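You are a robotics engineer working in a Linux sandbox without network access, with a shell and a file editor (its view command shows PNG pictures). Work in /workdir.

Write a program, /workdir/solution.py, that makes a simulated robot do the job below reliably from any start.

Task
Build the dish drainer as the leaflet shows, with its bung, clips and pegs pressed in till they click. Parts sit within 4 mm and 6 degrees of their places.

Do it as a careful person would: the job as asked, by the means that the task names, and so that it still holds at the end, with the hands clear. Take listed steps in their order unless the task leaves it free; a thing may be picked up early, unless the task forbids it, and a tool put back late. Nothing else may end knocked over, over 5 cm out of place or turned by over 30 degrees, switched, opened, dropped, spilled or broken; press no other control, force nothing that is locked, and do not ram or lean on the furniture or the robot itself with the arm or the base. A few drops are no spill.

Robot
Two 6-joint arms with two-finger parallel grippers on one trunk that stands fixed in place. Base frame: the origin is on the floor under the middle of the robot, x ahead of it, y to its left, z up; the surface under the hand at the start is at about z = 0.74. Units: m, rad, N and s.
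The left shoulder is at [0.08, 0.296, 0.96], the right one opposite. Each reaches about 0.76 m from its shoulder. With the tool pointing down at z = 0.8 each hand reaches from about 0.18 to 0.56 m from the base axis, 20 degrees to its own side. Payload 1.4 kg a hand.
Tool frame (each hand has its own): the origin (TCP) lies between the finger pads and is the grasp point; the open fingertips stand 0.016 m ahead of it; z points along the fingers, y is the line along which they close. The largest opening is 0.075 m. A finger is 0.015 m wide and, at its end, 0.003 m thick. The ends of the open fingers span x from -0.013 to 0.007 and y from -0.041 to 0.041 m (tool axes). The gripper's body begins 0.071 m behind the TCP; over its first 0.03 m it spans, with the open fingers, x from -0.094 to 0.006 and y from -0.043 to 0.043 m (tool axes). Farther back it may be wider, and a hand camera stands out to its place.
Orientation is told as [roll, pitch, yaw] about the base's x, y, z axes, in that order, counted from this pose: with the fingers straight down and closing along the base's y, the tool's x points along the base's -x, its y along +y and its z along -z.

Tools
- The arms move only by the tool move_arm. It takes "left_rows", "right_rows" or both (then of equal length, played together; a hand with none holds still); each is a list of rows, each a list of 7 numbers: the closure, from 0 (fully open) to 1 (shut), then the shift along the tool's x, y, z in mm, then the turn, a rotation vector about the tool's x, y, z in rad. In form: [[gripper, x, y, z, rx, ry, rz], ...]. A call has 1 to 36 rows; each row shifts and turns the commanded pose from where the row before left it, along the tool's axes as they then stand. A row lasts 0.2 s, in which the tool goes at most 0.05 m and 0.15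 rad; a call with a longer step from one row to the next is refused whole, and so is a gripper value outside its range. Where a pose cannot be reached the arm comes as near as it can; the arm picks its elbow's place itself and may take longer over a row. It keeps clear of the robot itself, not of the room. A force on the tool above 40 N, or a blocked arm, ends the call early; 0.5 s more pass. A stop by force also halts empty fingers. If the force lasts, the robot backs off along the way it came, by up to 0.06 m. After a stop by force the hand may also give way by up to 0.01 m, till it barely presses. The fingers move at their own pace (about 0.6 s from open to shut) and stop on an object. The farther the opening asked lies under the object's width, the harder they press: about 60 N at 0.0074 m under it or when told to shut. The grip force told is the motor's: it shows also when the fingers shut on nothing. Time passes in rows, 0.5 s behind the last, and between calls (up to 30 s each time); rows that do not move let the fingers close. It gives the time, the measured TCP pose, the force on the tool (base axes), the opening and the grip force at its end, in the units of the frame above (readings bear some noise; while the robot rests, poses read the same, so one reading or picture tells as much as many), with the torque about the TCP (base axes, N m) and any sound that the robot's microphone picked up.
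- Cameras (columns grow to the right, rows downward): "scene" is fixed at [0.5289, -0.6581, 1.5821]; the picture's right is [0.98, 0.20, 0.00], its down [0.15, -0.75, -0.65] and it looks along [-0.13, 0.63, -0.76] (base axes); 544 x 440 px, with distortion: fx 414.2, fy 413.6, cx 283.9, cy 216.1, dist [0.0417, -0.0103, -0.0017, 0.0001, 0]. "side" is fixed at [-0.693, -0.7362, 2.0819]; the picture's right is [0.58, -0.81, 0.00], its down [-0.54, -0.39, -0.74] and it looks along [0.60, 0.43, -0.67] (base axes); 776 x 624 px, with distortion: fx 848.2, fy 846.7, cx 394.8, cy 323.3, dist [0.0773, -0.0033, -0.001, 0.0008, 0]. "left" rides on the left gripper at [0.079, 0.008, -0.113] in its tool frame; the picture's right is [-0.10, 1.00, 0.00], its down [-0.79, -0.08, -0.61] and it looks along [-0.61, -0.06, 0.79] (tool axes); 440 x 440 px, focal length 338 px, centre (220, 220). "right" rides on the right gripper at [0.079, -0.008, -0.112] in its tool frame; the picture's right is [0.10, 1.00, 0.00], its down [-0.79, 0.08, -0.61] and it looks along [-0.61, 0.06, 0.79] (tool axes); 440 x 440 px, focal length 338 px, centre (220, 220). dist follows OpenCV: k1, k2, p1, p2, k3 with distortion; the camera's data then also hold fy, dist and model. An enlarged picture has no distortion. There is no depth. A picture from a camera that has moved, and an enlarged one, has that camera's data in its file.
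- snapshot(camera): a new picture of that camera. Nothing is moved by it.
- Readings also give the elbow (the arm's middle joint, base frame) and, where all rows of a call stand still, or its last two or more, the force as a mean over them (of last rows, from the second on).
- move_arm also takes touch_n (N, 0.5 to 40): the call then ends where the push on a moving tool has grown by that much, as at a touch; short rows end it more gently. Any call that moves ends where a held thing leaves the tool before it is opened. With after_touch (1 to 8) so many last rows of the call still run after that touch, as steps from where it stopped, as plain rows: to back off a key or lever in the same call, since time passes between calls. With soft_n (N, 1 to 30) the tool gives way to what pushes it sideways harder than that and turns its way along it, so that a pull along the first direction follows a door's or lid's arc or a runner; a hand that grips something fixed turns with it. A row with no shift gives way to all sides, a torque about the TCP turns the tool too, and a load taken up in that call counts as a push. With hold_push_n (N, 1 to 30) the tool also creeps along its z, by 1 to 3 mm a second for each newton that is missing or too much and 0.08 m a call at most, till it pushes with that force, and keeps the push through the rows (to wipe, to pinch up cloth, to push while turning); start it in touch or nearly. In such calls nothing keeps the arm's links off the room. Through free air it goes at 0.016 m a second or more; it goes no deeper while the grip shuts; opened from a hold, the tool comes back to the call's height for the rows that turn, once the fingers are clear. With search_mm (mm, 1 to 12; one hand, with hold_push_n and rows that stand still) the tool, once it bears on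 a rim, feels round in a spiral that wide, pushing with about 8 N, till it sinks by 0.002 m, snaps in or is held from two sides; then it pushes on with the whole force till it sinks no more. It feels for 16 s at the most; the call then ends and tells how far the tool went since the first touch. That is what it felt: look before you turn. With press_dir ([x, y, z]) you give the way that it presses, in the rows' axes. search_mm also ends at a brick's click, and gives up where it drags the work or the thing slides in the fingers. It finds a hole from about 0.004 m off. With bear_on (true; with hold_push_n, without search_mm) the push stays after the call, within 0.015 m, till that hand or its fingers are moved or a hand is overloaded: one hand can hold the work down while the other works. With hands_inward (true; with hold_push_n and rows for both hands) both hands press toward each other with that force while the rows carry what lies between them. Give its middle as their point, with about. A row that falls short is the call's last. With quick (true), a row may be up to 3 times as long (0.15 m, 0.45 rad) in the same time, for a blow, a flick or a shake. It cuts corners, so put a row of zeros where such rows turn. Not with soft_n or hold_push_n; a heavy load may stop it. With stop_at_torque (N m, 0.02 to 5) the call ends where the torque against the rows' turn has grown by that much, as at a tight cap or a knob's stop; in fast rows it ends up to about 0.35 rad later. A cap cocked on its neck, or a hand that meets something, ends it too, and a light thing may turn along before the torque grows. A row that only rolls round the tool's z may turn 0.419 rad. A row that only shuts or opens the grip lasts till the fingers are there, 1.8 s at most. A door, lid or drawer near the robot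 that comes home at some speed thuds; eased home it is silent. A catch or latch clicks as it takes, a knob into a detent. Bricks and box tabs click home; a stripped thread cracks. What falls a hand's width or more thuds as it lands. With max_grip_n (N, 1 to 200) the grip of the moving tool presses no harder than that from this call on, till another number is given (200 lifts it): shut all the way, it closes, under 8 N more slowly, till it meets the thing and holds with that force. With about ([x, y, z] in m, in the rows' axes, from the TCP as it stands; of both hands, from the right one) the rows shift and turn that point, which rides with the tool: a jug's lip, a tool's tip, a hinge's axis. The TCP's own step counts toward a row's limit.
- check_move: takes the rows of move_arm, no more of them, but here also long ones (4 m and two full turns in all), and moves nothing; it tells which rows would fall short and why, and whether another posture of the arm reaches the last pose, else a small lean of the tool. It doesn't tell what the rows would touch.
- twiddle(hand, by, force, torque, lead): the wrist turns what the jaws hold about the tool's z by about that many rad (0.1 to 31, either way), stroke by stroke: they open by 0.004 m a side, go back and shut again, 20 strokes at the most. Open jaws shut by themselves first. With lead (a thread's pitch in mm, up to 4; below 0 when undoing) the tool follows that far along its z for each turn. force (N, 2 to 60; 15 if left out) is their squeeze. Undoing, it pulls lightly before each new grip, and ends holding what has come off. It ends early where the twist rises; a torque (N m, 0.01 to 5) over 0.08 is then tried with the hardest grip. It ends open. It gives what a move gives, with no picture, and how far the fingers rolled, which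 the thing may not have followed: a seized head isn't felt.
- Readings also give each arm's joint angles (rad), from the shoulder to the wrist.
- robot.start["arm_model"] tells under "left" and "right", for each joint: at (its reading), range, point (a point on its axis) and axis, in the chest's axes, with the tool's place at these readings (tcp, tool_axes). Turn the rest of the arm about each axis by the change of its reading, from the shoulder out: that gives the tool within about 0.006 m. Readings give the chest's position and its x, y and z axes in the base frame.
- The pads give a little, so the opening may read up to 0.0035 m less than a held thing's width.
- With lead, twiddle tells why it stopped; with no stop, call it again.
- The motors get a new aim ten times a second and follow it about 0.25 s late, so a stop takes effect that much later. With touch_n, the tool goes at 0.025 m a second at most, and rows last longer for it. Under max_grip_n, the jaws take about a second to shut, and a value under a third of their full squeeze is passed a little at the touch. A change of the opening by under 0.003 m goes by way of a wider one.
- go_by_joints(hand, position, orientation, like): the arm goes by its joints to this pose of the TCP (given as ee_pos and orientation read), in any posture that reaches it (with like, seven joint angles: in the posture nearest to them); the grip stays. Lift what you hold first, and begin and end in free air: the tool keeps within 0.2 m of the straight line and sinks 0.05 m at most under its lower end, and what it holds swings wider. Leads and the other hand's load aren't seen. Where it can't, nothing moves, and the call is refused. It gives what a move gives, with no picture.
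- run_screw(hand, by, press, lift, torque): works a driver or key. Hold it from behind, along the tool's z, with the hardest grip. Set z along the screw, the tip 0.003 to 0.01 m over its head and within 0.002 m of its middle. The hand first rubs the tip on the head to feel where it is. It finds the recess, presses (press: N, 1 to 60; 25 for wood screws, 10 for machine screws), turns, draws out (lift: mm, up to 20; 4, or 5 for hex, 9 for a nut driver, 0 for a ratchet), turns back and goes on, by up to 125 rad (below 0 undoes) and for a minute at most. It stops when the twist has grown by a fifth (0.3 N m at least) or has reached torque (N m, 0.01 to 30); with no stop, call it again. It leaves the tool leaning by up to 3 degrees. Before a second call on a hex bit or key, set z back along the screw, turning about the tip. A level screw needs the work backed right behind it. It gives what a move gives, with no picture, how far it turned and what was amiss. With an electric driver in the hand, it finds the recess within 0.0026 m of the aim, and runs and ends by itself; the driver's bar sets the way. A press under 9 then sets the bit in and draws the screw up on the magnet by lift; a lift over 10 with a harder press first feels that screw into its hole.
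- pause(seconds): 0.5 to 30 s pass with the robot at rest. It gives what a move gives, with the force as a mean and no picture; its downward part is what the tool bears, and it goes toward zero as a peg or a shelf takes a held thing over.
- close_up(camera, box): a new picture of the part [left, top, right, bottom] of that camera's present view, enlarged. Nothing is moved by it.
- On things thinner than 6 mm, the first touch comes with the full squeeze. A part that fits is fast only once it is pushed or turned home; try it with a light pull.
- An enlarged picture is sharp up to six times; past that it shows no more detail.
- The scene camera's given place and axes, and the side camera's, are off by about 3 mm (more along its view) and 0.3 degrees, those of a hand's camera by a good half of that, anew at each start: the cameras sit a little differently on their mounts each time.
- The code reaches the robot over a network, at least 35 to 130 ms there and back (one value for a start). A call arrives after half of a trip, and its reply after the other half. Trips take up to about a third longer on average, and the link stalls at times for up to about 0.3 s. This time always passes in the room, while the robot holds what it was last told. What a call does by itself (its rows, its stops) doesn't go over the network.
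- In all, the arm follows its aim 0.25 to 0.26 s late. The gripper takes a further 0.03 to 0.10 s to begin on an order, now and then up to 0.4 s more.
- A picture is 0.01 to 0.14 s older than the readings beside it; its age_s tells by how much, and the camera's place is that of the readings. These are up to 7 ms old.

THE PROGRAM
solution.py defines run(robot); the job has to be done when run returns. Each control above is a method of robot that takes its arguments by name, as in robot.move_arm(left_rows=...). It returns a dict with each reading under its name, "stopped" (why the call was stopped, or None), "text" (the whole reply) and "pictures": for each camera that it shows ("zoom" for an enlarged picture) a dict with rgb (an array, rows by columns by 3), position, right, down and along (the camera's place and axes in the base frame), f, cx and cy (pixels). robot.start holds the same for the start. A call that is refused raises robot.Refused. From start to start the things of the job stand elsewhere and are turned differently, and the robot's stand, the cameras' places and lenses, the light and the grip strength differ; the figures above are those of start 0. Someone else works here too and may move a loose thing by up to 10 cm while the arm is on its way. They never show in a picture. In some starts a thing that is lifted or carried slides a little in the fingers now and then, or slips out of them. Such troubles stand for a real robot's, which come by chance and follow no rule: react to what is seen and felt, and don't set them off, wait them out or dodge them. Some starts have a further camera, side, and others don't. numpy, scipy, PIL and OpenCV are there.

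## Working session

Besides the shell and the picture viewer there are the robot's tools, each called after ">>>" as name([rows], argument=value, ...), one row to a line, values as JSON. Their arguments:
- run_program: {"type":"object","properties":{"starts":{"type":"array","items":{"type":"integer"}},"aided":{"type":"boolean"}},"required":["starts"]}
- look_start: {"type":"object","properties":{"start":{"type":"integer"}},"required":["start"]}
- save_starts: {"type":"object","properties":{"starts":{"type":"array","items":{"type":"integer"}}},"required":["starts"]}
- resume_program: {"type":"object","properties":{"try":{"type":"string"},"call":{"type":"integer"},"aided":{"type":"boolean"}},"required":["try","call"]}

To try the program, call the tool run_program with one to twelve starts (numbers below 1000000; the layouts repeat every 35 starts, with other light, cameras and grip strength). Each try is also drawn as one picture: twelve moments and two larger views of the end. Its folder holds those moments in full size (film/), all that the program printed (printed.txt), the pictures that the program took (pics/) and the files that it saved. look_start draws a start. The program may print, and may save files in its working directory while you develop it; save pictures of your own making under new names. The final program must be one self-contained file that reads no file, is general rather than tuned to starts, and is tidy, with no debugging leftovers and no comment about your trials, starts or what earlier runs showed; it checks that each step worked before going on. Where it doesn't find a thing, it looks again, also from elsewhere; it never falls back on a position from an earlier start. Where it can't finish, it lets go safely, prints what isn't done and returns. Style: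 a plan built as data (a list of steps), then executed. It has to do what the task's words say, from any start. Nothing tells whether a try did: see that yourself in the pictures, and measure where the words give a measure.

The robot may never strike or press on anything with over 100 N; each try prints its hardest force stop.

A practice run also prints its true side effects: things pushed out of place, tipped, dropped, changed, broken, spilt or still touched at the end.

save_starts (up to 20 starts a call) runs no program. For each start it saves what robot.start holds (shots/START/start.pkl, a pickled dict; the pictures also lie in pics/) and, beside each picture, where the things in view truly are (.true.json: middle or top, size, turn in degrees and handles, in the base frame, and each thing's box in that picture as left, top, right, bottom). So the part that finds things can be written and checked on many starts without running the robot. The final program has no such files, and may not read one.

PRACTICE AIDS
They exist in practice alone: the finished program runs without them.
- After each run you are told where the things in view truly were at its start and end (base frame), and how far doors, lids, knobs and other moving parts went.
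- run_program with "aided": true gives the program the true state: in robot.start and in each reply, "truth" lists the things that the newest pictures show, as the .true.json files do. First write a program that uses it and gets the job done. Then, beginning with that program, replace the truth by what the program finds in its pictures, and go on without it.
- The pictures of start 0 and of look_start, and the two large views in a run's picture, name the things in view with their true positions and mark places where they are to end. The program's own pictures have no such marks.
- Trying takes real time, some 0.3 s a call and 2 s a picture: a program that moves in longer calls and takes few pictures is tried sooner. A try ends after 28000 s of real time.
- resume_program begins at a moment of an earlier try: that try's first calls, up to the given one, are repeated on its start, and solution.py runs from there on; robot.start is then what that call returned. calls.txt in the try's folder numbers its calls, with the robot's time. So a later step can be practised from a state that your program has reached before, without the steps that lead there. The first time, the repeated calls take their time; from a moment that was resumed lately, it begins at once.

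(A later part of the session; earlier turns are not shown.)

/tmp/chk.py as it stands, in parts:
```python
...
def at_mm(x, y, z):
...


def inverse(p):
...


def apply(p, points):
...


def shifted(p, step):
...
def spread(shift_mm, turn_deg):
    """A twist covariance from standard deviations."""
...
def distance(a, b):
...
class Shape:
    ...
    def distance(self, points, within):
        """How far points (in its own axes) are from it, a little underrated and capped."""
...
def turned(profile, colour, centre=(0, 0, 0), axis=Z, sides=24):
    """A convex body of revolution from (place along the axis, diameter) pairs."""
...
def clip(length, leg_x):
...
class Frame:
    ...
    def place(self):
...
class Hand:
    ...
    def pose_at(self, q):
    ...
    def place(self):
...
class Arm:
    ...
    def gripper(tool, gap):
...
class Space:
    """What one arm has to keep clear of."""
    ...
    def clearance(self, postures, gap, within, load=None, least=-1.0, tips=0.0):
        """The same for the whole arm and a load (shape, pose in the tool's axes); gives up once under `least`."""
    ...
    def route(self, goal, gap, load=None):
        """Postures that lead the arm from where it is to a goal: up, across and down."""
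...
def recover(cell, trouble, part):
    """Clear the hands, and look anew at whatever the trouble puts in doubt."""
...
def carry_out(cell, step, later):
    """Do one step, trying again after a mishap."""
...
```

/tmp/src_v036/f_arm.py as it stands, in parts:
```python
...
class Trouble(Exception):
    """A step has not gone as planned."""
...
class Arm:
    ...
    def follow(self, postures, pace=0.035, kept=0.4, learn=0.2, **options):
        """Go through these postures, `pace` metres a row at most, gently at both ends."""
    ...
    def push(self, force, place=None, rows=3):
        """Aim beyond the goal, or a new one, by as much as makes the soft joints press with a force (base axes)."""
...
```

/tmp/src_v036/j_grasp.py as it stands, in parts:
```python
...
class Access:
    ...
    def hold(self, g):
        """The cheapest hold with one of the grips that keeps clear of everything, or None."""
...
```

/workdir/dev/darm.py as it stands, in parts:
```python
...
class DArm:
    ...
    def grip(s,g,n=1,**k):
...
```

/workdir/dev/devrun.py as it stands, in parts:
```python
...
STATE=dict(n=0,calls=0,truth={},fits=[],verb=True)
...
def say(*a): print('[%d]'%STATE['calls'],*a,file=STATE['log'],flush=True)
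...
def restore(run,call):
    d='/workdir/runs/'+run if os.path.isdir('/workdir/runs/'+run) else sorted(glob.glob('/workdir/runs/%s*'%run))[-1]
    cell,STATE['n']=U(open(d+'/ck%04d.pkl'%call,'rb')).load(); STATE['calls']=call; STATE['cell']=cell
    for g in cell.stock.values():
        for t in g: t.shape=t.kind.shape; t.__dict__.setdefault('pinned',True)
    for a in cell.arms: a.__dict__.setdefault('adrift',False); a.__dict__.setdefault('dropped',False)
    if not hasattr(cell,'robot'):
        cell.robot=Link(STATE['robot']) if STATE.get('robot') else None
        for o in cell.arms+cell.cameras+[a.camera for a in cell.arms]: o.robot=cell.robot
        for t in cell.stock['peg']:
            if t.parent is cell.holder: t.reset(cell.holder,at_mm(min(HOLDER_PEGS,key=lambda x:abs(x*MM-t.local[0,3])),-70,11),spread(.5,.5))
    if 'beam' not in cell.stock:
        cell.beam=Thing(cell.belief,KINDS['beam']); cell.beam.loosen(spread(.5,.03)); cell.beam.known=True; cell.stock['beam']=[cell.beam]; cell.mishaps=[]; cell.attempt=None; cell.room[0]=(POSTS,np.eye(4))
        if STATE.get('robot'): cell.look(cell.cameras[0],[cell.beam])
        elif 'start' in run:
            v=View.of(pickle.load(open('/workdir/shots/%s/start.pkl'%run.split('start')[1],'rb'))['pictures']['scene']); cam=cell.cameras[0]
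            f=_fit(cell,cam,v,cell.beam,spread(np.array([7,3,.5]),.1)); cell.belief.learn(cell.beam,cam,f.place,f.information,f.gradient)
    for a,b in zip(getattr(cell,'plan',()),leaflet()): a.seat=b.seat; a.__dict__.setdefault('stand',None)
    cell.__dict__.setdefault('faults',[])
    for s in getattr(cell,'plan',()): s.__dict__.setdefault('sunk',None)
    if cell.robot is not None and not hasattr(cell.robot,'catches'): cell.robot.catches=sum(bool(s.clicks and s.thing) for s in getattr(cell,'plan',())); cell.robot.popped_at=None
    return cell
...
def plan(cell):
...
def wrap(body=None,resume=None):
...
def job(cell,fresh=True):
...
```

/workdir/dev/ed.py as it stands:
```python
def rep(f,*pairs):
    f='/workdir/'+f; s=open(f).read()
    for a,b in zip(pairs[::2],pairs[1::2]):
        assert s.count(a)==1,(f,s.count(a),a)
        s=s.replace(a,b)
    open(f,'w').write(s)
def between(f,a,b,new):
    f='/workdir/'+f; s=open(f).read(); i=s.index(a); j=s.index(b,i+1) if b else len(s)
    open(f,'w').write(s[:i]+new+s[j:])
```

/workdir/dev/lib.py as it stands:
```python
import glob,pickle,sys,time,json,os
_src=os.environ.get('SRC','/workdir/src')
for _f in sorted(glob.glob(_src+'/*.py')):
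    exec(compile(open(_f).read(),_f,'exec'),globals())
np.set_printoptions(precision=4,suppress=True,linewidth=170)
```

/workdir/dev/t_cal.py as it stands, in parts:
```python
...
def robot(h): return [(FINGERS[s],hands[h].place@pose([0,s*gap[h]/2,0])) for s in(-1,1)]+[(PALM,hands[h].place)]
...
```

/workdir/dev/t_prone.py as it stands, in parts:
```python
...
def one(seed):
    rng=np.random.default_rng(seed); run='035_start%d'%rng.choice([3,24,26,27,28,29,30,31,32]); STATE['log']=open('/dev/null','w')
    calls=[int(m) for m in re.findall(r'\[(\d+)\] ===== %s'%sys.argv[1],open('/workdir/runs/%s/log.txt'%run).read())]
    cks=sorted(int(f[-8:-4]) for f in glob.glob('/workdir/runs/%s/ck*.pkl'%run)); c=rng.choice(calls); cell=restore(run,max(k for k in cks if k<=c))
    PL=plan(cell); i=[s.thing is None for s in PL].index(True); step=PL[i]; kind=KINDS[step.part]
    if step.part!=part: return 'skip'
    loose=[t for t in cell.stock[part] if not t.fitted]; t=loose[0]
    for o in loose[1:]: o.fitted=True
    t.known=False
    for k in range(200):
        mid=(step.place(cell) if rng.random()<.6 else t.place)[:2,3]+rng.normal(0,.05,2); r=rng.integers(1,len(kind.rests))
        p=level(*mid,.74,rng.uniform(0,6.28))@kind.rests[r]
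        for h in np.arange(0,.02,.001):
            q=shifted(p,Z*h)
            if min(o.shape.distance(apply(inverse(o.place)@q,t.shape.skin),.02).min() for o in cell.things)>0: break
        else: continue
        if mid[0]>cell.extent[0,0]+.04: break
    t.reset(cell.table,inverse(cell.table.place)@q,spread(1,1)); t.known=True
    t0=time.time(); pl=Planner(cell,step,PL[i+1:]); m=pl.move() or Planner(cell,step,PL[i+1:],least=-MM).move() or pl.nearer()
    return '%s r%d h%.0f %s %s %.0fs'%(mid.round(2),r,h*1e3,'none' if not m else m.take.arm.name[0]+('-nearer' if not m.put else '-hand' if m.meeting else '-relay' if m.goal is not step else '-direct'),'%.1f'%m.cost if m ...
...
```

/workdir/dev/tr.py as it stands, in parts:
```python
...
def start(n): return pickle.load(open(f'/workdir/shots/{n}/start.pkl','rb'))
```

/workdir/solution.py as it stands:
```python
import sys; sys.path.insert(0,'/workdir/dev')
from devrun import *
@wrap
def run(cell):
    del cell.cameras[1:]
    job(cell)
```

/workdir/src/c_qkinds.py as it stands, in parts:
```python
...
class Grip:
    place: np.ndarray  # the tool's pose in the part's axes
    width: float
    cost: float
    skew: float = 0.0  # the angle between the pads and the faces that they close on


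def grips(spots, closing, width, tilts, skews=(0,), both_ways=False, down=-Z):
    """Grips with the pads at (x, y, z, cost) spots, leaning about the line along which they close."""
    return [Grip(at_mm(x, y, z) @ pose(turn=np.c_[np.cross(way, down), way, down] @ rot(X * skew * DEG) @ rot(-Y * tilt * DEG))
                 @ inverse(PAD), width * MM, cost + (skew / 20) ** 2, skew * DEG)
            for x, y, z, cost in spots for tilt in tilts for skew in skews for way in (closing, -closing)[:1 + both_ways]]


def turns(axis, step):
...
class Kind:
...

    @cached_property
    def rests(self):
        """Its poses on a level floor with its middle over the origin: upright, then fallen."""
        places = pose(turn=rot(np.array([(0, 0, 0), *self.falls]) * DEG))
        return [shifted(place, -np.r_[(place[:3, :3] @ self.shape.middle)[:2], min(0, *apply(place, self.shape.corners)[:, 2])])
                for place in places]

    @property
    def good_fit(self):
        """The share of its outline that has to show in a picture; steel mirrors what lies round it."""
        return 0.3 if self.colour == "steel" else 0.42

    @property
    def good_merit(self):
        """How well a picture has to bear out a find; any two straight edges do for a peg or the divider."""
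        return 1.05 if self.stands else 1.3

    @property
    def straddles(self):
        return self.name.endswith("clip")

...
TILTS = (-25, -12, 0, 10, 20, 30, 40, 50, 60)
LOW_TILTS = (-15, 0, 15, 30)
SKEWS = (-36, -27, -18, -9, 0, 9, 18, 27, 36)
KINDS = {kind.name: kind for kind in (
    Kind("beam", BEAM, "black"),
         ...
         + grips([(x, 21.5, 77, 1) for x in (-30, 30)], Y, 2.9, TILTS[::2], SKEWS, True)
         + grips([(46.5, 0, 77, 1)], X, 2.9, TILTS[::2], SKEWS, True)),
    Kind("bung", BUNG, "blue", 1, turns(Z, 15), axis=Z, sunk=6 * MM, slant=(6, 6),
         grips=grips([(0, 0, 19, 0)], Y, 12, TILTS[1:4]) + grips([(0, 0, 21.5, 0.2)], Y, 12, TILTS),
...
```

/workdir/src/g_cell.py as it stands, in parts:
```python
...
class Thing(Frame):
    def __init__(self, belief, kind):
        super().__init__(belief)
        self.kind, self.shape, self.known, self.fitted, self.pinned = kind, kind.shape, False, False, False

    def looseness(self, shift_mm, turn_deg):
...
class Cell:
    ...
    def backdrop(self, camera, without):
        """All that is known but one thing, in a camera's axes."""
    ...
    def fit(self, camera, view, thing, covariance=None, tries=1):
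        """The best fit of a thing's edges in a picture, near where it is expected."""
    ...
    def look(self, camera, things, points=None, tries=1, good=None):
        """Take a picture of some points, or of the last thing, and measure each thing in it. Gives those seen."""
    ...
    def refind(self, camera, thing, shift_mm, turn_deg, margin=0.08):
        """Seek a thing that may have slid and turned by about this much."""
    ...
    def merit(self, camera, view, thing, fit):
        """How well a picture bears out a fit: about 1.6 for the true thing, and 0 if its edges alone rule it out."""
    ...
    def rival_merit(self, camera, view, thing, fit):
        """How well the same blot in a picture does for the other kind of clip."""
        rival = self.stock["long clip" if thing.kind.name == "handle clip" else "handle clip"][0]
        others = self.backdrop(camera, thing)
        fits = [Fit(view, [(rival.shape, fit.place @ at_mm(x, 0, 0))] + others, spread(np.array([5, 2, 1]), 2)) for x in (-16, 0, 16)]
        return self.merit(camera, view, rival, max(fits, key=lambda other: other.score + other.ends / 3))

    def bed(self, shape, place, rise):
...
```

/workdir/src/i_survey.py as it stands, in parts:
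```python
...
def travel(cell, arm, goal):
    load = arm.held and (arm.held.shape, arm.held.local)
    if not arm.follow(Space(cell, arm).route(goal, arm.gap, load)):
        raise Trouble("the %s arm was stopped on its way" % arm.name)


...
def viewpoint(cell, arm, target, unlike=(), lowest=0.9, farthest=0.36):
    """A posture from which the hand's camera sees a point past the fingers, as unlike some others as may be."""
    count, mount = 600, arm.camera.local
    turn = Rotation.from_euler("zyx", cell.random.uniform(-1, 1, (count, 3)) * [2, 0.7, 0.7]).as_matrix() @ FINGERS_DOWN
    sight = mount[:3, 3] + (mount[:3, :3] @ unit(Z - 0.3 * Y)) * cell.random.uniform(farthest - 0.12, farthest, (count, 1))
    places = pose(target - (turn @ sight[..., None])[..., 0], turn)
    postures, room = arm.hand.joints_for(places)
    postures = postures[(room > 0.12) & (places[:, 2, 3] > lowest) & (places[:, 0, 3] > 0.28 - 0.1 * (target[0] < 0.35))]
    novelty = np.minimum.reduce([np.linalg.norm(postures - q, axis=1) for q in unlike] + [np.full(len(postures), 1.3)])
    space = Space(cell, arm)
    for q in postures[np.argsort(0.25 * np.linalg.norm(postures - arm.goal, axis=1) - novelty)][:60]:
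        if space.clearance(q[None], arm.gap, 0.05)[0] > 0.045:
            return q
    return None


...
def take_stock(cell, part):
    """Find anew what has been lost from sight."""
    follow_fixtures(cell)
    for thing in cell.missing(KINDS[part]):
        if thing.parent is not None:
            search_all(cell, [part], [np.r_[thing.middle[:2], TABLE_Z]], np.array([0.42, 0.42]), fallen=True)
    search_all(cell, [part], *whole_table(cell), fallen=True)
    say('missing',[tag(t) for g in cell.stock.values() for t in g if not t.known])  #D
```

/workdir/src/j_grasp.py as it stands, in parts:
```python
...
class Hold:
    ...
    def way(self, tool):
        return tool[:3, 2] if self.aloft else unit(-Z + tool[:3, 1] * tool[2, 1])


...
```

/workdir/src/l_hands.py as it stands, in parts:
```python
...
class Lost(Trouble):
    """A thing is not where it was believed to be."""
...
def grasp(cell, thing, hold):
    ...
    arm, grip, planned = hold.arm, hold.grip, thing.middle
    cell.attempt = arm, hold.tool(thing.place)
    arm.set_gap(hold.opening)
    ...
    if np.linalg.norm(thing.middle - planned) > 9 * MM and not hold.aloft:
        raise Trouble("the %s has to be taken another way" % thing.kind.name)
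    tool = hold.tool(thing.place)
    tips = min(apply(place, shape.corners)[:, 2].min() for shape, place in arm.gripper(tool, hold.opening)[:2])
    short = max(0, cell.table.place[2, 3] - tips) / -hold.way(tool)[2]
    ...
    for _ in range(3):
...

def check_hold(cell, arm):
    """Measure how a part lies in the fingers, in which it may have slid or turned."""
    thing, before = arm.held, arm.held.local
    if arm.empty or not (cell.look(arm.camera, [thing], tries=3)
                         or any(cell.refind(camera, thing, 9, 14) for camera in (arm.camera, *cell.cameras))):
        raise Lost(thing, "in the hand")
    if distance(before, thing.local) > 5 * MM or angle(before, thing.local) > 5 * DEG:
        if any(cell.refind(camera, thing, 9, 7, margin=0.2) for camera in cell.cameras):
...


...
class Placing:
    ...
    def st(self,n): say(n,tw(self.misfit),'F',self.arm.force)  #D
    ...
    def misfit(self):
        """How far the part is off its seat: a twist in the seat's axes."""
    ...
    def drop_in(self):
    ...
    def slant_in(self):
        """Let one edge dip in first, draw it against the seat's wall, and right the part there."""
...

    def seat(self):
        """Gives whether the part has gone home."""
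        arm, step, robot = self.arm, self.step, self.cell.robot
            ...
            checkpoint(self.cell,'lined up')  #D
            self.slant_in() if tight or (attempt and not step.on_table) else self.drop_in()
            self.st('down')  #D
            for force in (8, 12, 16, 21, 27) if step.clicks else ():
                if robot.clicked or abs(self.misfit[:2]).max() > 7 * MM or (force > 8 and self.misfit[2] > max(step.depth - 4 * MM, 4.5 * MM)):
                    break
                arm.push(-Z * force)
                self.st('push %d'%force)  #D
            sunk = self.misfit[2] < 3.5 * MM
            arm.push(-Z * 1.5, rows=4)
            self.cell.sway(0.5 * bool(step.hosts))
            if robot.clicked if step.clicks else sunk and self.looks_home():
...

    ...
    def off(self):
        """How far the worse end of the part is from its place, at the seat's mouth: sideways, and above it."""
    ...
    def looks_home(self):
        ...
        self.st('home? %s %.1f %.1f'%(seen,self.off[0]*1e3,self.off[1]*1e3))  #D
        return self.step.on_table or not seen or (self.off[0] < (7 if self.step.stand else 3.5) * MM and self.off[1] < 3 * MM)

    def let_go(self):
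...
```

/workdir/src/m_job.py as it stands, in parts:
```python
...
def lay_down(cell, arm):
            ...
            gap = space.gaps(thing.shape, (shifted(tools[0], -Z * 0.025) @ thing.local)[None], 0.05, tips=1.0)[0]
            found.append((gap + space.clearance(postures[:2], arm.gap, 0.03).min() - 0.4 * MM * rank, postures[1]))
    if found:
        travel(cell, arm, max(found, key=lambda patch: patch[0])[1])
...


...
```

```bash
cd /workdir && rm -rf runs/031_*/v runs/031_*/pics runs/034_*/v runs/034_*/pics runs/035_*/v runs/035_*/pics; df -h . | tail -1; cp -r src /tmp/src_042 && cd dev && python - <<'E'
from ed import *
rep('src/l_hands.py',
'''def check_hold(cell, arm):
    """Measure how a part lies in the fingers, in which it may have slid or turned."""
    thing, before = arm.held, arm.held.local
    if arm.empty or not (cell.look(arm.camera, [thing], tries=3)
                         or any(cell.refind(camera, thing, 9, 14) for camera in (arm.camera, *cell.cameras))):
        raise Lost(thing, "in the hand")
''','''def seen_held(cell, arm):
    return cell.look(arm.camera, [arm.held], tries=3) or any(cell.refind(camera, arm.held, 9, 14) for camera in (arm.camera, *cell.cameras))


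def seen_elsewhere(cell, arm):
    """Look at a held part with the pale tray behind it, and come back if it shows there."""
    used = [arm.goal]
    for _ in range(2):
        used.append(viewpoint(cell, arm, cell.tray.middle, used, lowest=0.96))
        if used[-1] is None:
            break
        travel(cell, arm, used[-1])
        if not arm.empty and seen_held(cell, arm):
            travel(cell, arm, used[0])
            return True
    return False


def check_hold(cell, arm):
    """Measure how a part lies in the fingers, in which it may have slid or turned."""
    thing, before = arm.held, arm.held.local
    if arm.empty or not (seen_held(cell, arm) or seen_elsewhere(cell, arm)):
        raise Lost(thing, "in the hand")
''',
'''        raise Trouble("the %s has to be taken another way" % thing.kind.name)
    tool = hold.tool(thing.place)
''','''        raise Trouble("the %s has to be taken another way" % thing.kind.name)
    tool, thing.touched = hold.tool(thing.place), True
''',
'''            self.slant_in() if tight or (attempt and not step.on_table) else self.drop_in()
            self.st('down')  #D
            for force in (8, 12, 16, 21, 27) if step.clicks else ():
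                if robot.clicked or abs(self.misfit[:2]).max() > 7 * MM or (force > 8 and self.misfit[2] > max(step.depth - 4 * MM, 4.5 * MM)):
                    break
                arm.push(-Z * force)
                self.st('push %d'%force)  #D
            sunk = self.misfit[2] < 3.5 * MM
            arm.push(-Z * 1.5, rows=4)
''','''            self.slant_in() if tight or (attempt and step.stand in (None, self.cell.holder)) else self.drop_in()
            self.st('down')  #D
            self.press()
            sunk = self.misfit[2] < (6 if step.stand else 4.5) * MM
            arm.push(-Z * 1.5, shifted(arm.hand.pose_at(arm.goal), Z * min(0, self.misfit[2]) * step.clicks), 4)
''',
'''    def seat(self):
''','''    def press(self):
        """Push harder by steps, as long as the part is in its seat's mouth but not home."""
        step = self.step
        for force in (8, 12, 16, 21, 27) if step.clicks else () if step.stand else (7, 10):
            home = self.cell.robot.clicked if step.clicks else self.misfit[2] < 3 * MM
            started = (force == 8 or self.misfit[2] < max(step.depth - 4 * MM, 4.5 * MM)) if step.clicks else self.caught
            if home or not started or abs(self.misfit[:2]).max() > 7 * MM:
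                return
            self.arm.push(-Z * force)
            self.st('push %d'%force)  #D

    def seat(self):
''',
'''        return self.step.on_table or not seen or (self.off[0] < (7 if self.step.stand else 3.5) * MM and self.off[1] < 3 * MM)
''','''        limits = (7, 5.5) if self.step.stand else (6, 4.5) if self.kind.name == "rod" else (3.5, 3)
        return self.step.on_table or not seen or (self.off < np.array(limits) * MM).all()
''')
rep('src/i_survey.py',
'''    space = Space(cell, arm)
    for q in postures[np.argsort(0.25 * np.linalg.norm(postures - arm.goal, axis=1) - novelty)][:60]:
        if space.clearance(q[None], arm.gap, 0.05)[0] > 0.045:
''','''    space = Space(cell, arm)
    for q in postures[np.argsort(0.25 * np.linalg.norm(postures - arm.goal, axis=1) - novelty)][:60]:
        if space.clearance(q[None], arm.gap, 0.05, arm.load)[0] > 0.045:
''',
'''    load = arm.held and (arm.held.shape, arm.held.local)
    if not arm.follow(Space(cell, arm).route(goal, arm.gap, load)):
''','''    if not arm.follow(Space(cell, arm).route(goal, arm.gap, arm.load)):
''',
'np.array([0.42, 0.42]), fallen=True)','np.array([0.42, 0.42]), thing.touched)')
rep('src/f_arm.py','''    @property
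    def force(self):''','''    @property
    def load(self):
        return self.held and (self.held.shape, self.held.local)

    @property
    def force(self):''')
rep('src/g_cell.py',
'''        self.kind, self.shape, self.known, self.fitted, self.pinned = kind, kind.shape, False, False, False
''','''        self.kind, self.shape = kind, kind.shape
        self.known = self.touched = self.pinned = self.fitted = False
''',
'''        """How well the same blot in a picture does for the other kind of clip."""
        rival = self.stock["long clip" if thing.kind.name == "handle clip" else "handle clip"][0]
        others = self.backdrop(camera, thing)
        fits = [Fit(view, [(rival.shape, fit.place @ at_mm(x, 0, 0))] + others, spread(np.array([5, 2, 1]), 2)) for x in (-16, 0, 16)]
        return self.merit(camera, view, rival, max(fits, key=lambda other: other.score + other.ends / 3))
''','''        """How well the same blot in a picture does for the other kind of clip, or for a fallen one lying another way up."""
        other = self.stock["long clip" if thing.kind.name == "handle clip" else "handle clip"][0]
        rivals = [(other, at_mm(x, 0, 0)) for x in (-16, 0, 16)]
        if thing.place[2, 2] < 0.7:
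            rivals += [(thing, at_mm(0, 0, 13) @ roll @ at_mm(0, 0, -13)) for roll in turns(X, 90)[1:]]
        others = self.backdrop(camera, thing)
        fits = [(rival, Fit(view, [(rival.shape, fit.place @ change)] + others, spread(np.array([5, 2, 1]), 2))) for rival, change in rivals]
        return max(self.merit(camera, view, *pair) for pair in sorted(fits, key=lambda pair: pair[1].score + pair[1].ends / 3)[-2:])
''')
rep('src/m_job.py',
'''            found.append((gap + space.clearance(postures[:2], arm.gap, 0.03).min() - 0.4 * MM * rank, postures[1]))
''','''            inland = min(0.12, abs(stop.place(cell)[:2, 3] - cell.extent).min())
            found.append((gap + space.clearance(postures[:2], arm.gap, 0.03).min() + 0.6 * inland - 0.4 * MM * rank, postures[1]))
''')
rep('src/c_qkinds.py',
'''    skew: float = 0.0  # the angle between the pads and the faces that they close on
''','''    skew: float = 0.0  # the angle between the pads and the faces that they close on
    head_on: bool = False  # whether the fingers have to come in along their own length
''',
'''def grips(spots, closing, width, tilts, skews=(0,), both_ways=False, down=-Z):''','''def grips(spots, closing, width, tilts, skews=(0,), both_ways=False, down=-Z, head_on=False):''',
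'''cost + (skew / 20) ** 2, skew * DEG)''','''cost + (skew / 20) ** 2, skew * DEG, head_on)''',
'''         + grips([(46.5, 0, 77, 1)], X, 2.9, TILTS[::2], SKEWS, True)),
''','''         + grips([(46.5, 0, 77, 1)], X, 2.9, TILTS[::2], SKEWS, True) + POT_MOUTH,
         falls=((90, 0, 0), (0, 90, 0), (180, 0, 0)),
         prone=POT_MOUTH + grips([(x, 0, z, 0) for x in (32,) for z in (25, 42, 60)], Y, 46, LOW_TILTS, both_ways=True, down=-X)
         + grips([(x, 0, 15, 0) for x in (-25, 0, 25)], Y, 46, (*LOW_TILTS, 45), both_ways=True, down=Z)),
''',
'''KINDS = {kind.name''','''POT_MOUTH = grips([(46.5, y, 76, 1.5) for y in (-6, 6)], X, 2.9, (-55, -45, -35, 35, 45, 55), both_ways=True, head_on=True)
KINDS = {kind.name''')
rep('src/j_grasp.py','return tool[:3, 2] if self.aloft else','return tool[:3, 2] if self.aloft or self.grip.head_on else')
rep('dev/devrun.py',"t.__dict__.setdefault('pinned',True)","t.__dict__.setdefault('pinned',True); t.__dict__.setdefault('touched',True)")
E
sed -i 's/for x in (32,) for z in (25, 42, 60)\]/for z in (25, 42, 60)]/; s/grips(\[(x, 0, z, 0) for z in (25, 42, 60)\]/grips([(32, 0, z, 0) for z in (25, 42, 60)]/' ../src/c_qkinds.py; time python t_prone.py pot 24
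```

```text
/dev/vda        252G   58G   24G  72% /
pot [ 0.42 -0.1 ] r2 h8 r-hand 6.5 1s; [ 0.41 -0.26] r2 h8 r-hand 6.4 2s; [ 0.34 -0.1 ] r2 h8 r-hand 6.4 2s; [ 0.33 -0.12] r1 h8 none  1s; [0.56 0.31] r2 h15 l-relay 6.1 2s; [0.26 0.05] r3 h0 r-hand 6.7 1s; [0.44 0.18] r2 h15 l-direct 2.9 0s; [ 0.41 -0.48] r2 h0 r-relay 6.7 2s; [ 0.26 -0.38] r2 h0 r-hand 6.4 1s; [0.48 0.21] r3 h14 l-nearer 0.4 1s; [0.31 0.05] r2 h0 r-hand 6.3 1s; [ 0.44 -0.32] r3 h8 r-nearer 0.3 1s; [ 0.37 -0.19] r2 h7 r-hand 6.4 2s; [ 0.47 -0.43] r3 h0 r-hand 9.4 0s; [0.51 0.11] r3 h19 l-nearer 0.5 1s; [ 0.35 -0.48] r3 h0 r-hand 9.4 0s; [0.64 0.08] r1 h14 none  1s; [0.36 0.33] r3 h15 l-nearer 0.3 0s; [ 0.45 -0.49] r2 h0 r-hand 6.4 1s; [ 0.4  -0.16] r1 h7 r-relay 16.0 2s; [ 0.43 -0.47] r3 h0 r-hand 9.4 0s; [ 0.29 -0.07] r1 h0 none  1s; [ 0.4  -0.38] r2 h0 r-relay 7.0 2s; [ 0.37 -0.13] r1 h10 r-relay 16.7 2s
real	0m15.653s
user	0m29.421s
sys	0m0.353s
```

```bash
cd /workdir/dev && du -sh ../runs/034_start14/* | sort -h | tail -3; python - <<'E'
from devrun import *
k=KINDS['pot']; rest=k.rests[1]
print(rest.round(3))
for y in (-9,-6,-3,0,3,6,9):
  for z in (73,76,79):
    out=[]
    for tilt in (-55,-45,-35,35,45,55,62):
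      best=(-99,)
      for g in grips([(46.5,y,z,0)],X,2.9,(tilt,),both_ways=True,head_on=True):
        tool=rest@g.place
        if tool[2,2]>-.2: continue
        c=[];fl=[]
        for back in (0,.012,.028):
          for s,p in Arm.gripper(shifted(tool,-back*tool[:3,2]),g.width+.011):
            c.append(s.distance(apply(inverse(p)@rest,POT.skin),.02).min()); fl.append(apply(p,s.corners)[:,2].min())
        best=max(best,(round(min(c)*1e3,1),round(min(fl)*1e3)))
      out.append('%d:%s'%(tilt,best))
    print(y,z,' '.join(out))
E
```

```text
17M	../runs/034_start14/ck2601.pkl
17M	../runs/034_start14/ck2633.pkl
17M	../runs/034_start14/ck2634.pkl
[[ 1.     0.     0.     0.   ]
 [ 0.     0.    -1.     0.042]
 [ 0.     1.     0.     0.023]
 [ 0.     0.     0.     1.   ]]
-9 73 -55:(np.float64(-4.3), 5) -45:(np.float64(-4.0), 5) -35:(np.float64(-4.1), -2) 35:(np.float64(3.2), -32) 45:(np.float64(4.3), -13) 55:(np.float64(0.9), 5) 62:(np.float64(-2.8), 5)
-9 76 -55:(np.float64(-4.1), 5) -45:(np.float64(-4.1), 5) -35:(np.float64(-4.0), -2) 35:(np.float64(3.5), -32) 45:(np.float64(4.4), -13) 55:(np.float64(3.4), 5) 62:(np.float64(-0.2), 5)
-9 79 -55:(np.float64(-4.1), 5) -45:(np.float64(-3.9), 5) -35:(np.float64(-3.3), -2) 35:(np.float64(3.8), -32) 45:(np.float64(4.4), -13) 55:(np.float64(4.5), 5) 62:(np.float64(2.5), 5)
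-6 73 -55:(np.float64(-4.0), 8) -45:(np.float64(-4.1), 8) -35:(np.float64(-4.0), 1) 35:(np.float64(5.3), -29) 45:(np.float64(4.0), -10) 55:(np.float64(-0.8), 8) 62:(np.float64(-3.7), 8)
-6 76 -55:(np.float64(-4.0), 8) -45:(np.float64(-3.9), 8) -35:(np.float64(-3.6), 1) 35:(np.float64(5.4), -29) 45:(np.float64(5.3), -10) 55:(np.float64(1.7), 8) 62:(np.float64(-1.5), 8)
-6 79 -55:(np.float64(-4.1), 8) -45:(np.float64(-3.9), 8) -35:(np.float64(-2.7), 1) 35:(np.float64(5.4), -29) 45:(np.float64(5.4), -10) 55:(np.float64(4.2), 8) 62:(np.float64(1.1), 8)
-3 73 -55:(np.float64(-4.1), 11) -45:(np.float64(-3.9), 11) -35:(np.float64(-3.9), 4) 35:(np.float64(5.3), -26) 45:(np.float64(1.9), -7) 55:(np.float64(-2.5), 11) 62:(np.float64(-4.0), 11)
-3 76 -55:(np.float64(-3.9), 11) -45:(np.float64(-3.9), 11) -35:(np.float64(-3.0), 4) 35:(np.float64(5.4), -26) 45:(np.float64(4.1), -7) 55:(np.float64(0.0), 11) 62:(np.float64(-2.9), 11)
-3 79 -55:(np.float64(-3.9), 11) -45:(np.float64(-3.1), 11) -35:(np.float64(-2.1), 4) 35:(np.float64(5.3), -26) 45:(np.float64(5.4), -7) 55:(np.float64(2.5), 11) 62:(np.float64(-0.3), 11)
0 73 -55:(np.float64(-4.0), 14) -45:(np.float64(-3.9), 14) -35:(np.float64(-3.2), 7) 35:(np.float64(3.6), -23) 45:(np.float64(-0.2), -4) 55:(np.float64(-3.4), 14) 62:(np.float64(-4.0), 14)
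0 76 -55:(np.float64(-3.7), 14) -45:(np.float64(-3.1), 14) -35:(np.float64(-2.3), 7) 35:(np.float64(5.4), -23) 45:(np.float64(2.0), -4) 55:(np.float64(-1.7), 14) 62:(np.float64(-3.0), 14)
0 79 -55:(np.float64(-3.0), 14) -45:(np.float64(-2.3), 14) -35:(np.float64(-1.9), 7) 35:(np.float64(5.3), -23) 45:(np.float64(4.1), -4) 55:(np.float64(0.8), 14) 62:(np.float64(-1.7), 14)
3 73 -55:(np.float64(-3.4), 17) -45:(np.float64(-3.1), 17) -35:(np.float64(-2.6), 10) 35:(np.float64(1.2), -20) 45:(np.float64(-2.3), -1) 55:(np.float64(-3.4), 17) 62:(np.float64(-3.4), 17)
3 76 -55:(np.float64(-2.7), 17) -45:(np.float64(-2.3), 17) -35:(np.float64(-2.0), 10) 35:(np.float64(2.9), -20) 45:(np.float64(-0.1), -1) 55:(np.float64(-1.9), 17) 62:(np.float64(-2.9), 17)
3 79 -55:(np.float64(-2.1), 17) -45:(np.float64(-2.0), 17) -35:(np.float64(-2.0), 10) 35:(np.float64(4.7), -20) 45:(np.float64(2.0), -1) 55:(np.float64(-0.9), 17) 62:(np.float64(-1.7), 17)
6 73 -55:(np.float64(-2.5), 20) -45:(np.float64(-2.3), 20) -35:(np.float64(-2.0), 13) 35:(np.float64(-1.1), -17) 45:(np.float64(-2.3), 2) 55:(np.float64(-2.5), 20) 62:(np.float64(-2.4), 20)
6 76 -55:(np.float64(-2.0), 20) -45:(np.float64(-2.0), 20) -35:(np.float64(-2.0), 13) 35:(np.float64(0.5), -17) 45:(np.float64(-1.2), 2) 55:(np.float64(-2.0), 20) 62:(np.float64(-2.0), 20)
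6 79 -55:(np.float64(-2.0), 20) -45:(np.float64(-2.0), 20) -35:(np.float64(-2.0), 13) 35:(np.float64(2.2), -17) 45:(np.float64(-0.1), 2) 55:(np.float64(-1.2), 20) 62:(np.float64(-2.0), 20)
9 73 -55:(np.float64(-2.0), 23) -45:(np.float64(-2.0), 23) -35:(np.float64(-2.0), 16) 35:(np.float64(-1.3), -14) 45:(np.float64(-2.0), 5) 55:(np.float64(-2.0), 23) 62:(np.float64(-2.0), 23)
9 76 -55:(np.float64(-2.0), 23) -45:(np.float64(-2.0), 23) -35:(np.float64(-2.0), 16) 35:(np.float64(-1.2), -14) 45:(np.float64(-2.0), 5) 55:(np.float64(-2.0), 23) 62:(np.float64(-2.0), 23)
9 79 -55:(np.float64(-2.0), 23) -45:(np.float64(-2.0), 23) -35:(np.float64(-2.0), 16) 35:(np.float64(-0.3), -14) 45:(np.float64(-1.2), 5) 55:(np.float64(-1.9), 23) 62:(np.float64(-2.0), 23)
```

```bash
cd /workdir/dev && for r in 031 034 035; do rm -f ../runs/${r}_*/fits.pkl; done; rm -f ../runs/031_*/ck*.pkl ../runs/034_*/ck*.pkl; df -h . | tail -1; python - <<'E'
from ed import *
rep('src/c_qkinds.py','grips([(46.5, y, 76, 1.5) for y in (-6, 6)], X, 2.9, (-55, -45, -35, 35, 45, 55), both_ways=True, head_on=True)','grips([(46.5, y, 78.5, 1.5) for y in (-7, -4, 4, 7)], X, 2.9, (52, 56), both_ways=True, head_on=True)')
E
sed -i 's/r=rng.integers(1,len(kind.rests))/r=int(sys.argv[3]) if len(sys.argv)>3 else rng.integers(1,len(kind.rests))/' t_prone.py; python t_prone.py pot 24 1
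```

```text
/dev/vda        252G   39G   43G  48% /
pot [ 0.42 -0.1 ] r1 h8 r-relay 9.8 3s; [ 0.36 -0.2 ] r1 h8 r-relay 9.0 3s; [ 0.34 -0.1 ] r1 h8 none  0s; [ 0.4  -0.15] r1 h8 r-relay 14.3 3s; [ 0.25 -0.02] r1 h0 none  1s; [0.26 0.05] r1 h0 r-relay 12.2 3s; [ 0.36 -0.16] r1 h8 r-relay 15.6 2s; [ 0.41 -0.48] r1 h0 none  0s; [ 0.26 -0.38] r1 h0 r-relay 8.9 3s; [ 0.36 -0.14] r1 h8 r-relay 9.2 3s; [ 0.23 -0.02] r1 h0 none  1s; [ 0.44 -0.32] r1 h8 r-relay 9.4 3s; [0.46 0.37] r1 h0 l-relay 16.8 2s; [ 0.47 -0.43] r1 h0 none  0s; [0.51 0.11] r1 h19 l-relay 9.2 3s; [ 0.35 -0.48] r1 h0 r-relay 14.5 3s; [ 0.39 -0.27] r1 h8 r-relay 8.6 2s; [0.27 0.06] r1 h0 none  1s; [ 0.45 -0.49] r1 h0 r-relay 17.0 3s; [ 0.39 -0.16] r1 h7 none  1s; [ 0.36 -0.44] r1 h0 none  0s; [ 0.27 -0.14] r1 h8 r-relay 10.9 3s; [ 0.38 -0.33] r1 h9 r-relay 8.6 3s; [ 0.37 -0.13] r1 h10 r-relay 8.8 3s
```

```bash
cd /workdir && grep -n "CHECKPOINT\|TROUBLE\|>>" runs/042_start65/log.txt | awk -F'[][]' '$2>=600 && $2<=640' | cut -c1-160; grep -n "CHECKPOINT\|TROUBLE\|>>\|=====" runs/042_start38/log.txt | awk -F'[][]' '$2>=840 && $2<=910' | cut -c1-160; for s in 60:358 65:630; do awk -v c=${s#*:} '$1==c' runs/042_start${s%:*}/calls.txt; done
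```

```text
965:[609] CHECKPOINT lined up
970:[614]    >> ['heard: snap']
977:[619] CHECKPOINT done
985:[629]    >> ['stopped in row 17 (right hand): the held thing left the tool; the commanded pose is now the measured one']
986:[630] TROUBLE the right arm was stopped on its way
987:[630] CHECKPOINT trouble
988:[630] CHECKPOINT done
1256:[842] CHECKPOINT lined up
1264:[851] CHECKPOINT done
1265:[851] ===== pot0 left cost 1.7 [-26.  22.  73.] lean 20 
1268:[855] TROUBLE the pot is not where it was
1269:[855] CHECKPOINT trouble
1270:[855] CHECKPOINT done
1278:[861] ===== pot0 left cost 1.7 [-26.  22.  73.] lean 20 
1289:[874] CHECKPOINT lined up
1304:[885] CHECKPOINT done
1305:[885] ===== divider0 right cost 14.9 [ 0.  0. 48.] lean 50 handover
1320:[904] TROUBLE the divider is not in the hand
1321:[904] CHECKPOINT trouble
1322:[904] CHECKPOINT done
1323:[906]    >> ['stopped in row 20 (right hand): touch']
1324:[909]    >> ['heard: thud, thud']
358 577.4 s close_up
630 941.6 s go_by_joints
```

```bash
cd /workdir && cat > dev/restest.py <<'E'
import sys; sys.path.insert(0,'/workdir/dev')
from devrun import *
CK={38:885,60:358,65:630}
def run(robot):
    t=robot.start['clock']; best=None
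    for s,c in CK.items():
        l=open('/workdir/runs/042_start%d/calls.txt'%s).read().split('\n'); tt=[float(x.split()[1]) for x in l if x.split()[:1]==[str(c)]][0]
        if best is None or abs(tt-t)<best[0]: best=(abs(tt-t),s,c)
    s=best[1]
    def body(cell):
        STATE['cap']=STATE['calls']+300
        PL=plan(cell); step=[x for x in PL if not x.thing][0]
        if s==60:
            recover(cell,Lost(cell.stock['long clip'][0],'there'),'long clip'); carry_out(cell,step,[]); say('DONE'); return
        if s==65: recover(cell,Trouble('stopped'),step.part)
        job(cell,False)
    wrap(body,('042_start%d'%s,best[2]))(robot)
E
cp dev/restest.py solution.py
```

```text
(no output)
```

>>> resume_program(try="runs/042_start60", call=358)

```text
start 60: the program ran to its end; ended at 631 s after 34 calls; force stops 0; side effects: none; picture: runs/043_start60/film.png
truly, at the start (base frame, m): rack side middle [0.408, -0.218, 0.808], turned -101.0 degrees; rack side middle [0.396, -0.282, 0.808], turned -101.0 degrees; rack rod middle [0.295, 0.414, 0.761], turned -91.0 degrees; rack rod middle [0.335, 0.413, 0.761], turned -91.0 degrees; rack rod middle [0.375, 0.412, 0.761], turned -91.0 degrees; rack rod middle [0.413, 0.411, 0.761], turned -91.0 degrees; rack rod middle [0.455, 0.41, 0.761], turned -91.0 degrees; rack rod middle [0.495, 0.409, 0.761], turned -91.0 degrees; rack rod middle [0.628, 0.432, 0.75], turned 45.0 degrees; cutlery pot middle [0.222, -0.036, 0.782], turned 85.0 degrees; pot divider middle [0.227, -0.31, 0.798], turned -101.0 degrees; drain bung middle [0.233, -0.114, 0.752], turned -157.0 degrees; long clip middle [0.219, 0.193, 0.749], turned -3.0 degrees; handle clip middle [0.273, 0.203, 0.765], turned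 -11.0 degrees; long clip middle [0.176, 0.16, 0.749], turned -10.0 degrees; handle clip middle [0.236, 0.062, 0.765], turned 35.0 degrees
truly, at the end (base frame, m): rack side middle [0.409, 0.19, 0.805], turned -90.0 degrees; rack side middle [0.409, -0.02, 0.805], turned -90.0 degrees; rack rod middle [0.385, 0.084, 0.787], turned 90.0 degrees; rack rod middle [0.41, 0.084, 0.787], turned 90.0 degrees; rack rod middle [0.358, 0.085, 0.787], turned 90.0 degrees; rack rod middle [0.332, 0.084, 0.787], turned 90.0 degrees; rack rod middle [0.455, 0.41, 0.761], turned -91.0 degrees; rack rod middle [0.495, 0.409, 0.761], turned -91.0 degrees; rack rod middle [0.628, 0.431, 0.75], turned 45.0 degrees; cutlery pot middle [0.222, -0.036, 0.782], turned 85.0 degrees; pot divider middle [0.227, -0.31, 0.798], turned -101.0 degrees; drain bung middle [0.365, 0.085, 0.758], turned -8.0 degrees; long clip middle [0.371, -0.02, 0.795], turned 90.0 degrees; handle clip middle [0.273, 0.203, 0.765], turned -11.0 degrees; long clip middle [0.176, 0.16, 0.749], turned -10.0 degrees; handle clip middle [0.236, 0.062, 0.765], turned 35.0 degrees
```

>>> resume_program(try="runs/042_start65", call=630)

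```text
start 65: the program ran to its end; ended at 1074 s after 74 calls; force stops 0; side effects: none; picture: runs/044_start65/film.png
truly, at the start (base frame, m): rack side middle [0.44, -0.115, 0.808], turned -90.0 degrees; rack side middle [0.44, -0.18, 0.808], turned -90.0 degrees; rack rod middle [0.255, 0.514, 0.761], turned -94.0 degrees; rack rod middle [0.295, 0.511, 0.761], turned -94.0 degrees; rack rod middle [0.335, 0.508, 0.761], turned -94.0 degrees; rack rod middle [0.374, 0.505, 0.761], turned -94.0 degrees; rack rod middle [0.415, 0.502, 0.761], turned -94.0 degrees; rack rod middle [0.455, 0.498, 0.761], turned -94.0 degrees; rack rod middle [0.495, 0.495, 0.761], turned -94.0 degrees; cutlery pot middle [0.319, -0.362, 0.782], turned -21.0 degrees; pot divider middle [0.28, -0.24, 0.798], turned -90.0 degrees; drain bung middle [0.288, 0.097, 0.752], turned -7.0 degrees; long clip middle [0.312, 0.325, 0.749], turned 160.0 degrees; handle clip middle [0.291, 0.18, 0.765], turned -174.0 degrees; long clip middle [0.264, -0.011, 0.749], turned -9.0 degrees; handle clip middle [0.315, -0.026, 0.765], turned 2.0 degrees
truly, at the end (base frame, m): rack side middle [0.46, 0.24, 0.805], turned -90.0 degrees; rack side middle [0.46, 0.029, 0.805], turned -90.0 degrees; rack rod middle [0.461, 0.135, 0.787], turned 90.0 degrees; rack rod middle [0.435, 0.135, 0.787], turned 90.0 degrees; rack rod middle [0.409, 0.134, 0.787], turned 90.0 degrees; rack rod middle [0.383, 0.135, 0.787], turned 90.0 degrees; rack rod middle [0.537, 0.134, 0.857], turned 90.0 degrees; rack rod middle [0.514, 0.134, 0.857], turned 90.0 degrees; rack rod middle [0.489, 0.134, 0.857], turned 90.0 degrees; cutlery pot middle [0.313, -0.295, 0.777], turned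 -48.0 degrees; pot divider middle [0.274, -0.235, 0.798], turned -91.0 degrees; drain bung middle [0.415, 0.135, 0.758], turned 172.0 degrees; long clip middle [0.422, 0.24, 0.795], turned 90.0 degrees; handle clip middle [0.514, 0.028, 0.881], turned -90.0 degrees; long clip middle [0.422, 0.029, 0.795], turned -90.0 degrees; handle clip middle [0.514, 0.24, 0.881], turned 90.0 degrees
```

>>> resume_program(try="runs/042_start38", call=885)

```text
start 38: the program ran to its end; ended at 1566 s after 104 calls; force stops 0; side effects: none; picture: runs/045_start38/film.png
truly, at the start (base frame, m): rack side middle [0.54, -0.215, 0.808], turned -90.0 degrees; rack side middle [0.54, -0.28, 0.808], turned -90.0 degrees; rack rod middle [0.48, 0.402, 0.761], turned -94.0 degrees; rack rod middle [0.52, 0.4, 0.761], turned -94.0 degrees; rack rod middle [0.56, 0.397, 0.761], turned -94.0 degrees; rack rod middle [0.599, 0.394, 0.761], turned -94.0 degrees; rack rod middle [0.375, 0.373, 0.746], turned 87.0 degrees; rack rod middle [0.68, 0.388, 0.761], turned -94.0 degrees; rack rod middle [0.72, 0.385, 0.761], turned -94.0 degrees; cutlery pot middle [0.362, -0.468, 0.782], turned 21.0 degrees; pot divider middle [0.38, -0.34, 0.798], turned -90.0 degrees; drain bung middle [0.691, -0.279, 0.752], turned -23.0 degrees; long clip middle [0.341, 0.121, 0.749], turned 11.0 degrees; handle clip middle [0.399, 0.096, 0.765], turned 2.0 degrees; long clip middle [0.412, -0.094, 0.749], turned 179.0 degrees; handle clip middle [0.383, 0.002, 0.765], turned 124.0 degrees
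truly, at the end (base frame, m): rack side middle [0.56, -0.07, 0.805], turned -90.0 degrees; rack side middle [0.56, 0.14, 0.805], turned -90.0 degrees; rack rod middle [0.56, 0.034, 0.787], turned 90.0 degrees; rack rod middle [0.509, 0.035, 0.787], turned 90.0 degrees; rack rod middle [0.483, 0.034, 0.787], turned 90.0 degrees; rack rod middle [0.637, 0.035, 0.857], turned 90.0 degrees; rack rod middle [0.534, 0.034, 0.787], turned -90.0 degrees; rack rod middle [0.614, 0.035, 0.857], turned -90.0 degrees; rack rod middle [0.589, 0.035, 0.857], turned 90.0 degrees; cutlery pot middle [0.56, 0.181, 0.787], turned -90.0 degrees; pot divider middle [0.56, 0.18, 0.799], turned 90.0 degrees; drain bung middle [0.515, 0.035, 0.758], turned -2.0 degrees; long clip middle [0.522, 0.14, 0.795], turned 90.0 degrees; handle clip middle [0.614, 0.14, 0.881], turned 89.0 degrees; long clip middle [0.522, -0.07, 0.795], turned 90.0 degrees; handle clip middle [0.614, -0.07, 0.881], turned 90.0 degrees
```

```bash
cd /workdir; for d in $(ls -d runs/04[3-5]*); do echo "## $d"; grep -v "^\[[0-9]*\]   fit\|likeness\|CHECKPOINT\|line up\|rest \[\|drawn\|righted\|upright\|eased" $d/log.txt | sed -e 's/ F \[.*//' | cut -c1-150 | head -60; done
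```

```text
## runs/043_start60
[364]      confirm long_clip0 False merit 1.21 [233. 255. 749.] up [-0.  0. -1.] h 0
[365]      confirm long_clip0 True merit 1.85 [238. 246. 749.] up [0. 0. 1.] h 0
[365] missing ['leaflet0']
[365] ===== long_clip0 left cost 1.6 [ 0.  0. 17.] lean 20 
[371] at grip [ 0.5 -0.2  0.3] [ 0.  -0.1  0. ] short 0.0
[372] closed gap 13.9 60.4 [0.7 0.  0.2] [ 0.  -0.4  0. ]
[374] in hand [-0.5  0.1 -0.4] [-0.   0.6  0. ] gap 13.9
[386] [-0.1 -1.   3.6] [ 0.  -0.2  0.4]
[387]    >> ['heard: snap']
[387] down [-0.3  1.2  0.8] [-0.8 -0.2  0.1]
[392] left True 0.5 1.2 [0.  0.2 0.9] [-0.2  0.4  0.3]
[392] DONE
[392] real time 82 cpu 10
## runs/044_start65
[636]      confirm pot0 False merit 0.00 [ 315. -294.  783.] up [0. 0. 1.] h 7
[637]      confirm pot0 True merit 1.09 [ 315. -294.  783.] up [ 0.  0. -1.] h 7
[637] missing []
[637] ===== pot0 right cost 0.3 [-25.   0.  15.] lean 12 relay
[640] TROUBLE the pot is not where it was
[646]      confirm pot0 True merit 1.22 [ 315. -292.  788.] up [-1.  0.  0.] h 7
[646] missing []
[646] ===== pot0 right cost 5.3 [ 0.  0. 70.] lean 49 relay
[649] TROUBLE the pot is not where it was
[655]      confirm pot0 False merit 0.00 [ 315. -292.  788.] up [-1.  0.  0.] h 7
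[656]      confirm pot0 True merit 1.22 [ 315. -292.  788.] up [-1.  0.  0.] h 7
[656] missing []
[656] ===== pot0 right cost 6.0 [-25.   0.  70.] lean 39 relay
[659] TROUBLE the pot has to be taken another way
[663] missing []
[663] ===== pot0 right cost 6.4 [-25.   0.  70.] lean 60 relay
[669] at grip [-0.8  0.9  0.4] [0.2 0.  0.1] short 6.2
[671] at grip [0.  1.2 0. ] [0.1 0.  0.1] short 6.2
[674] closed gap 0.0 36.6 [ 3.6 -0.9 -0.7] [0.  0.7 0.8]
[675] TROUBLE the pot is not gripped
[681]      confirm pot0 False merit 0.00 [ 315. -294.  788.] up [-1.  0.  0.] h 7
[682]      confirm pot0 True merit 1.25 [ 310. -289.  782.] up [ 0.  0. -1.] h 7
[682] missing []
[682] ===== pot0 right cost 6.8 [-25.   0.  15.] lean 18 handover
[685] TROUBLE the pot has to be taken another way
[689] missing []
[689] ===== pot0 right cost 6.7 [-25.   0.  15.] lean 13 handover
[692] TROUBLE the pot is not where it was
[698]      confirm pot0 False merit 0.00 [ 315. -293.  788.] up [-1.  0.  0.] h 7
[699]      confirm pot0 False merit 0.00 [ 315. -293.  788.] up [-1.  0.  0.] h 7
[700]      confirm pot0 True merit 1.21 [ 310. -293.  782.] up [ 0.  0. -1.] h 7
[700] missing []
[700] ===== pot0 right cost 6.8 [-25.   0.  15.] lean 12 handover
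[703] TROUBLE the pot is not where it was
[703] GAVE UP the pot is not where it was
[704] UNDONE ['pot', 'divider'] []
[704] real time 146 cpu 37
## runs/045_start38
[885] ===== divider0 right cost 14.9 [ 0.  0. 48.] lean 50 handover
[892] at grip [0.6 2.4 1.8] [ 0.   0.1 -0.2] short 0.0
[894] at grip [ 1.3 -1.2 -1.2] [-0.1 -0.1 -0.1] short 0.0
[895] closed gap 2.1 50.7 [ 0.8 -1.2 -1.4] [-0.  -0.1 -0.1]
[897] in hand [-1.3 -0.1  1.4] [ 0.  -0.1 -0.1] gap 2.1
[902] TROUBLE the divider is not in the hand
[904]    >> ['stopped in row 20 (right hand): touch']
[913]      confirm divider0 True merit 2.28 [ 354. -108.  740.] up [-1.  0.  0.] h 0
[913] missing []
[913] ===== divider0 right cost 11.6 [ 6.  0. 55.] lean 1 handover
[919] at grip [0.5 0.1 1.1] [-0.2  0.1  0.2] short 0.4
[922] closed gap 37.5 50.7 [ 1.  -1.2  1.1] [0.3 0.1 0.1]
[924] in hand [ 0.1 -0.1 -2.2] [-0.1 -0.  -0.2] gap 37.5
[926] in hand [ 0.  -0.1 -2.2] [-0.2 -0.  -0.2] gap 37.5
[933] at grip [-0.1 -0.1  1.2] [-0.5  0.1 -0.3] short 0.0
[934] closed gap 2.3 51.0 [ 0.8 -0.2  1.1] [-0.2  0.2 -0.4]
[937] in hand [ 0.3  0.1 -1.5] [ 0.  -0.5  0. ] gap 2.3
[959] down [ 0.2 -3.1 78.8] [-0.8  0.5  0.2]
[962] in hand [-0.2  0.1 -1.4] [0.1 0.3 0.2] gap 2.3
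[979] down [-0.7  3.4 -1.5] [0.6 0.9 0.2]
[982] home? True 0.6 0.5 [-0.6  0.2  0.4] [-0.4  0.8  0.3]
[986] left True 0.6 0.1 [-0.8 -0.3  0. ] [-0.4  0.3  0.4]
[988] lean [-0.6 -0.4  0.6]
[989] lean [-0.5  0.8  0. ]
[989] UNDONE [] []
[989] real time 224 cpu 15
```

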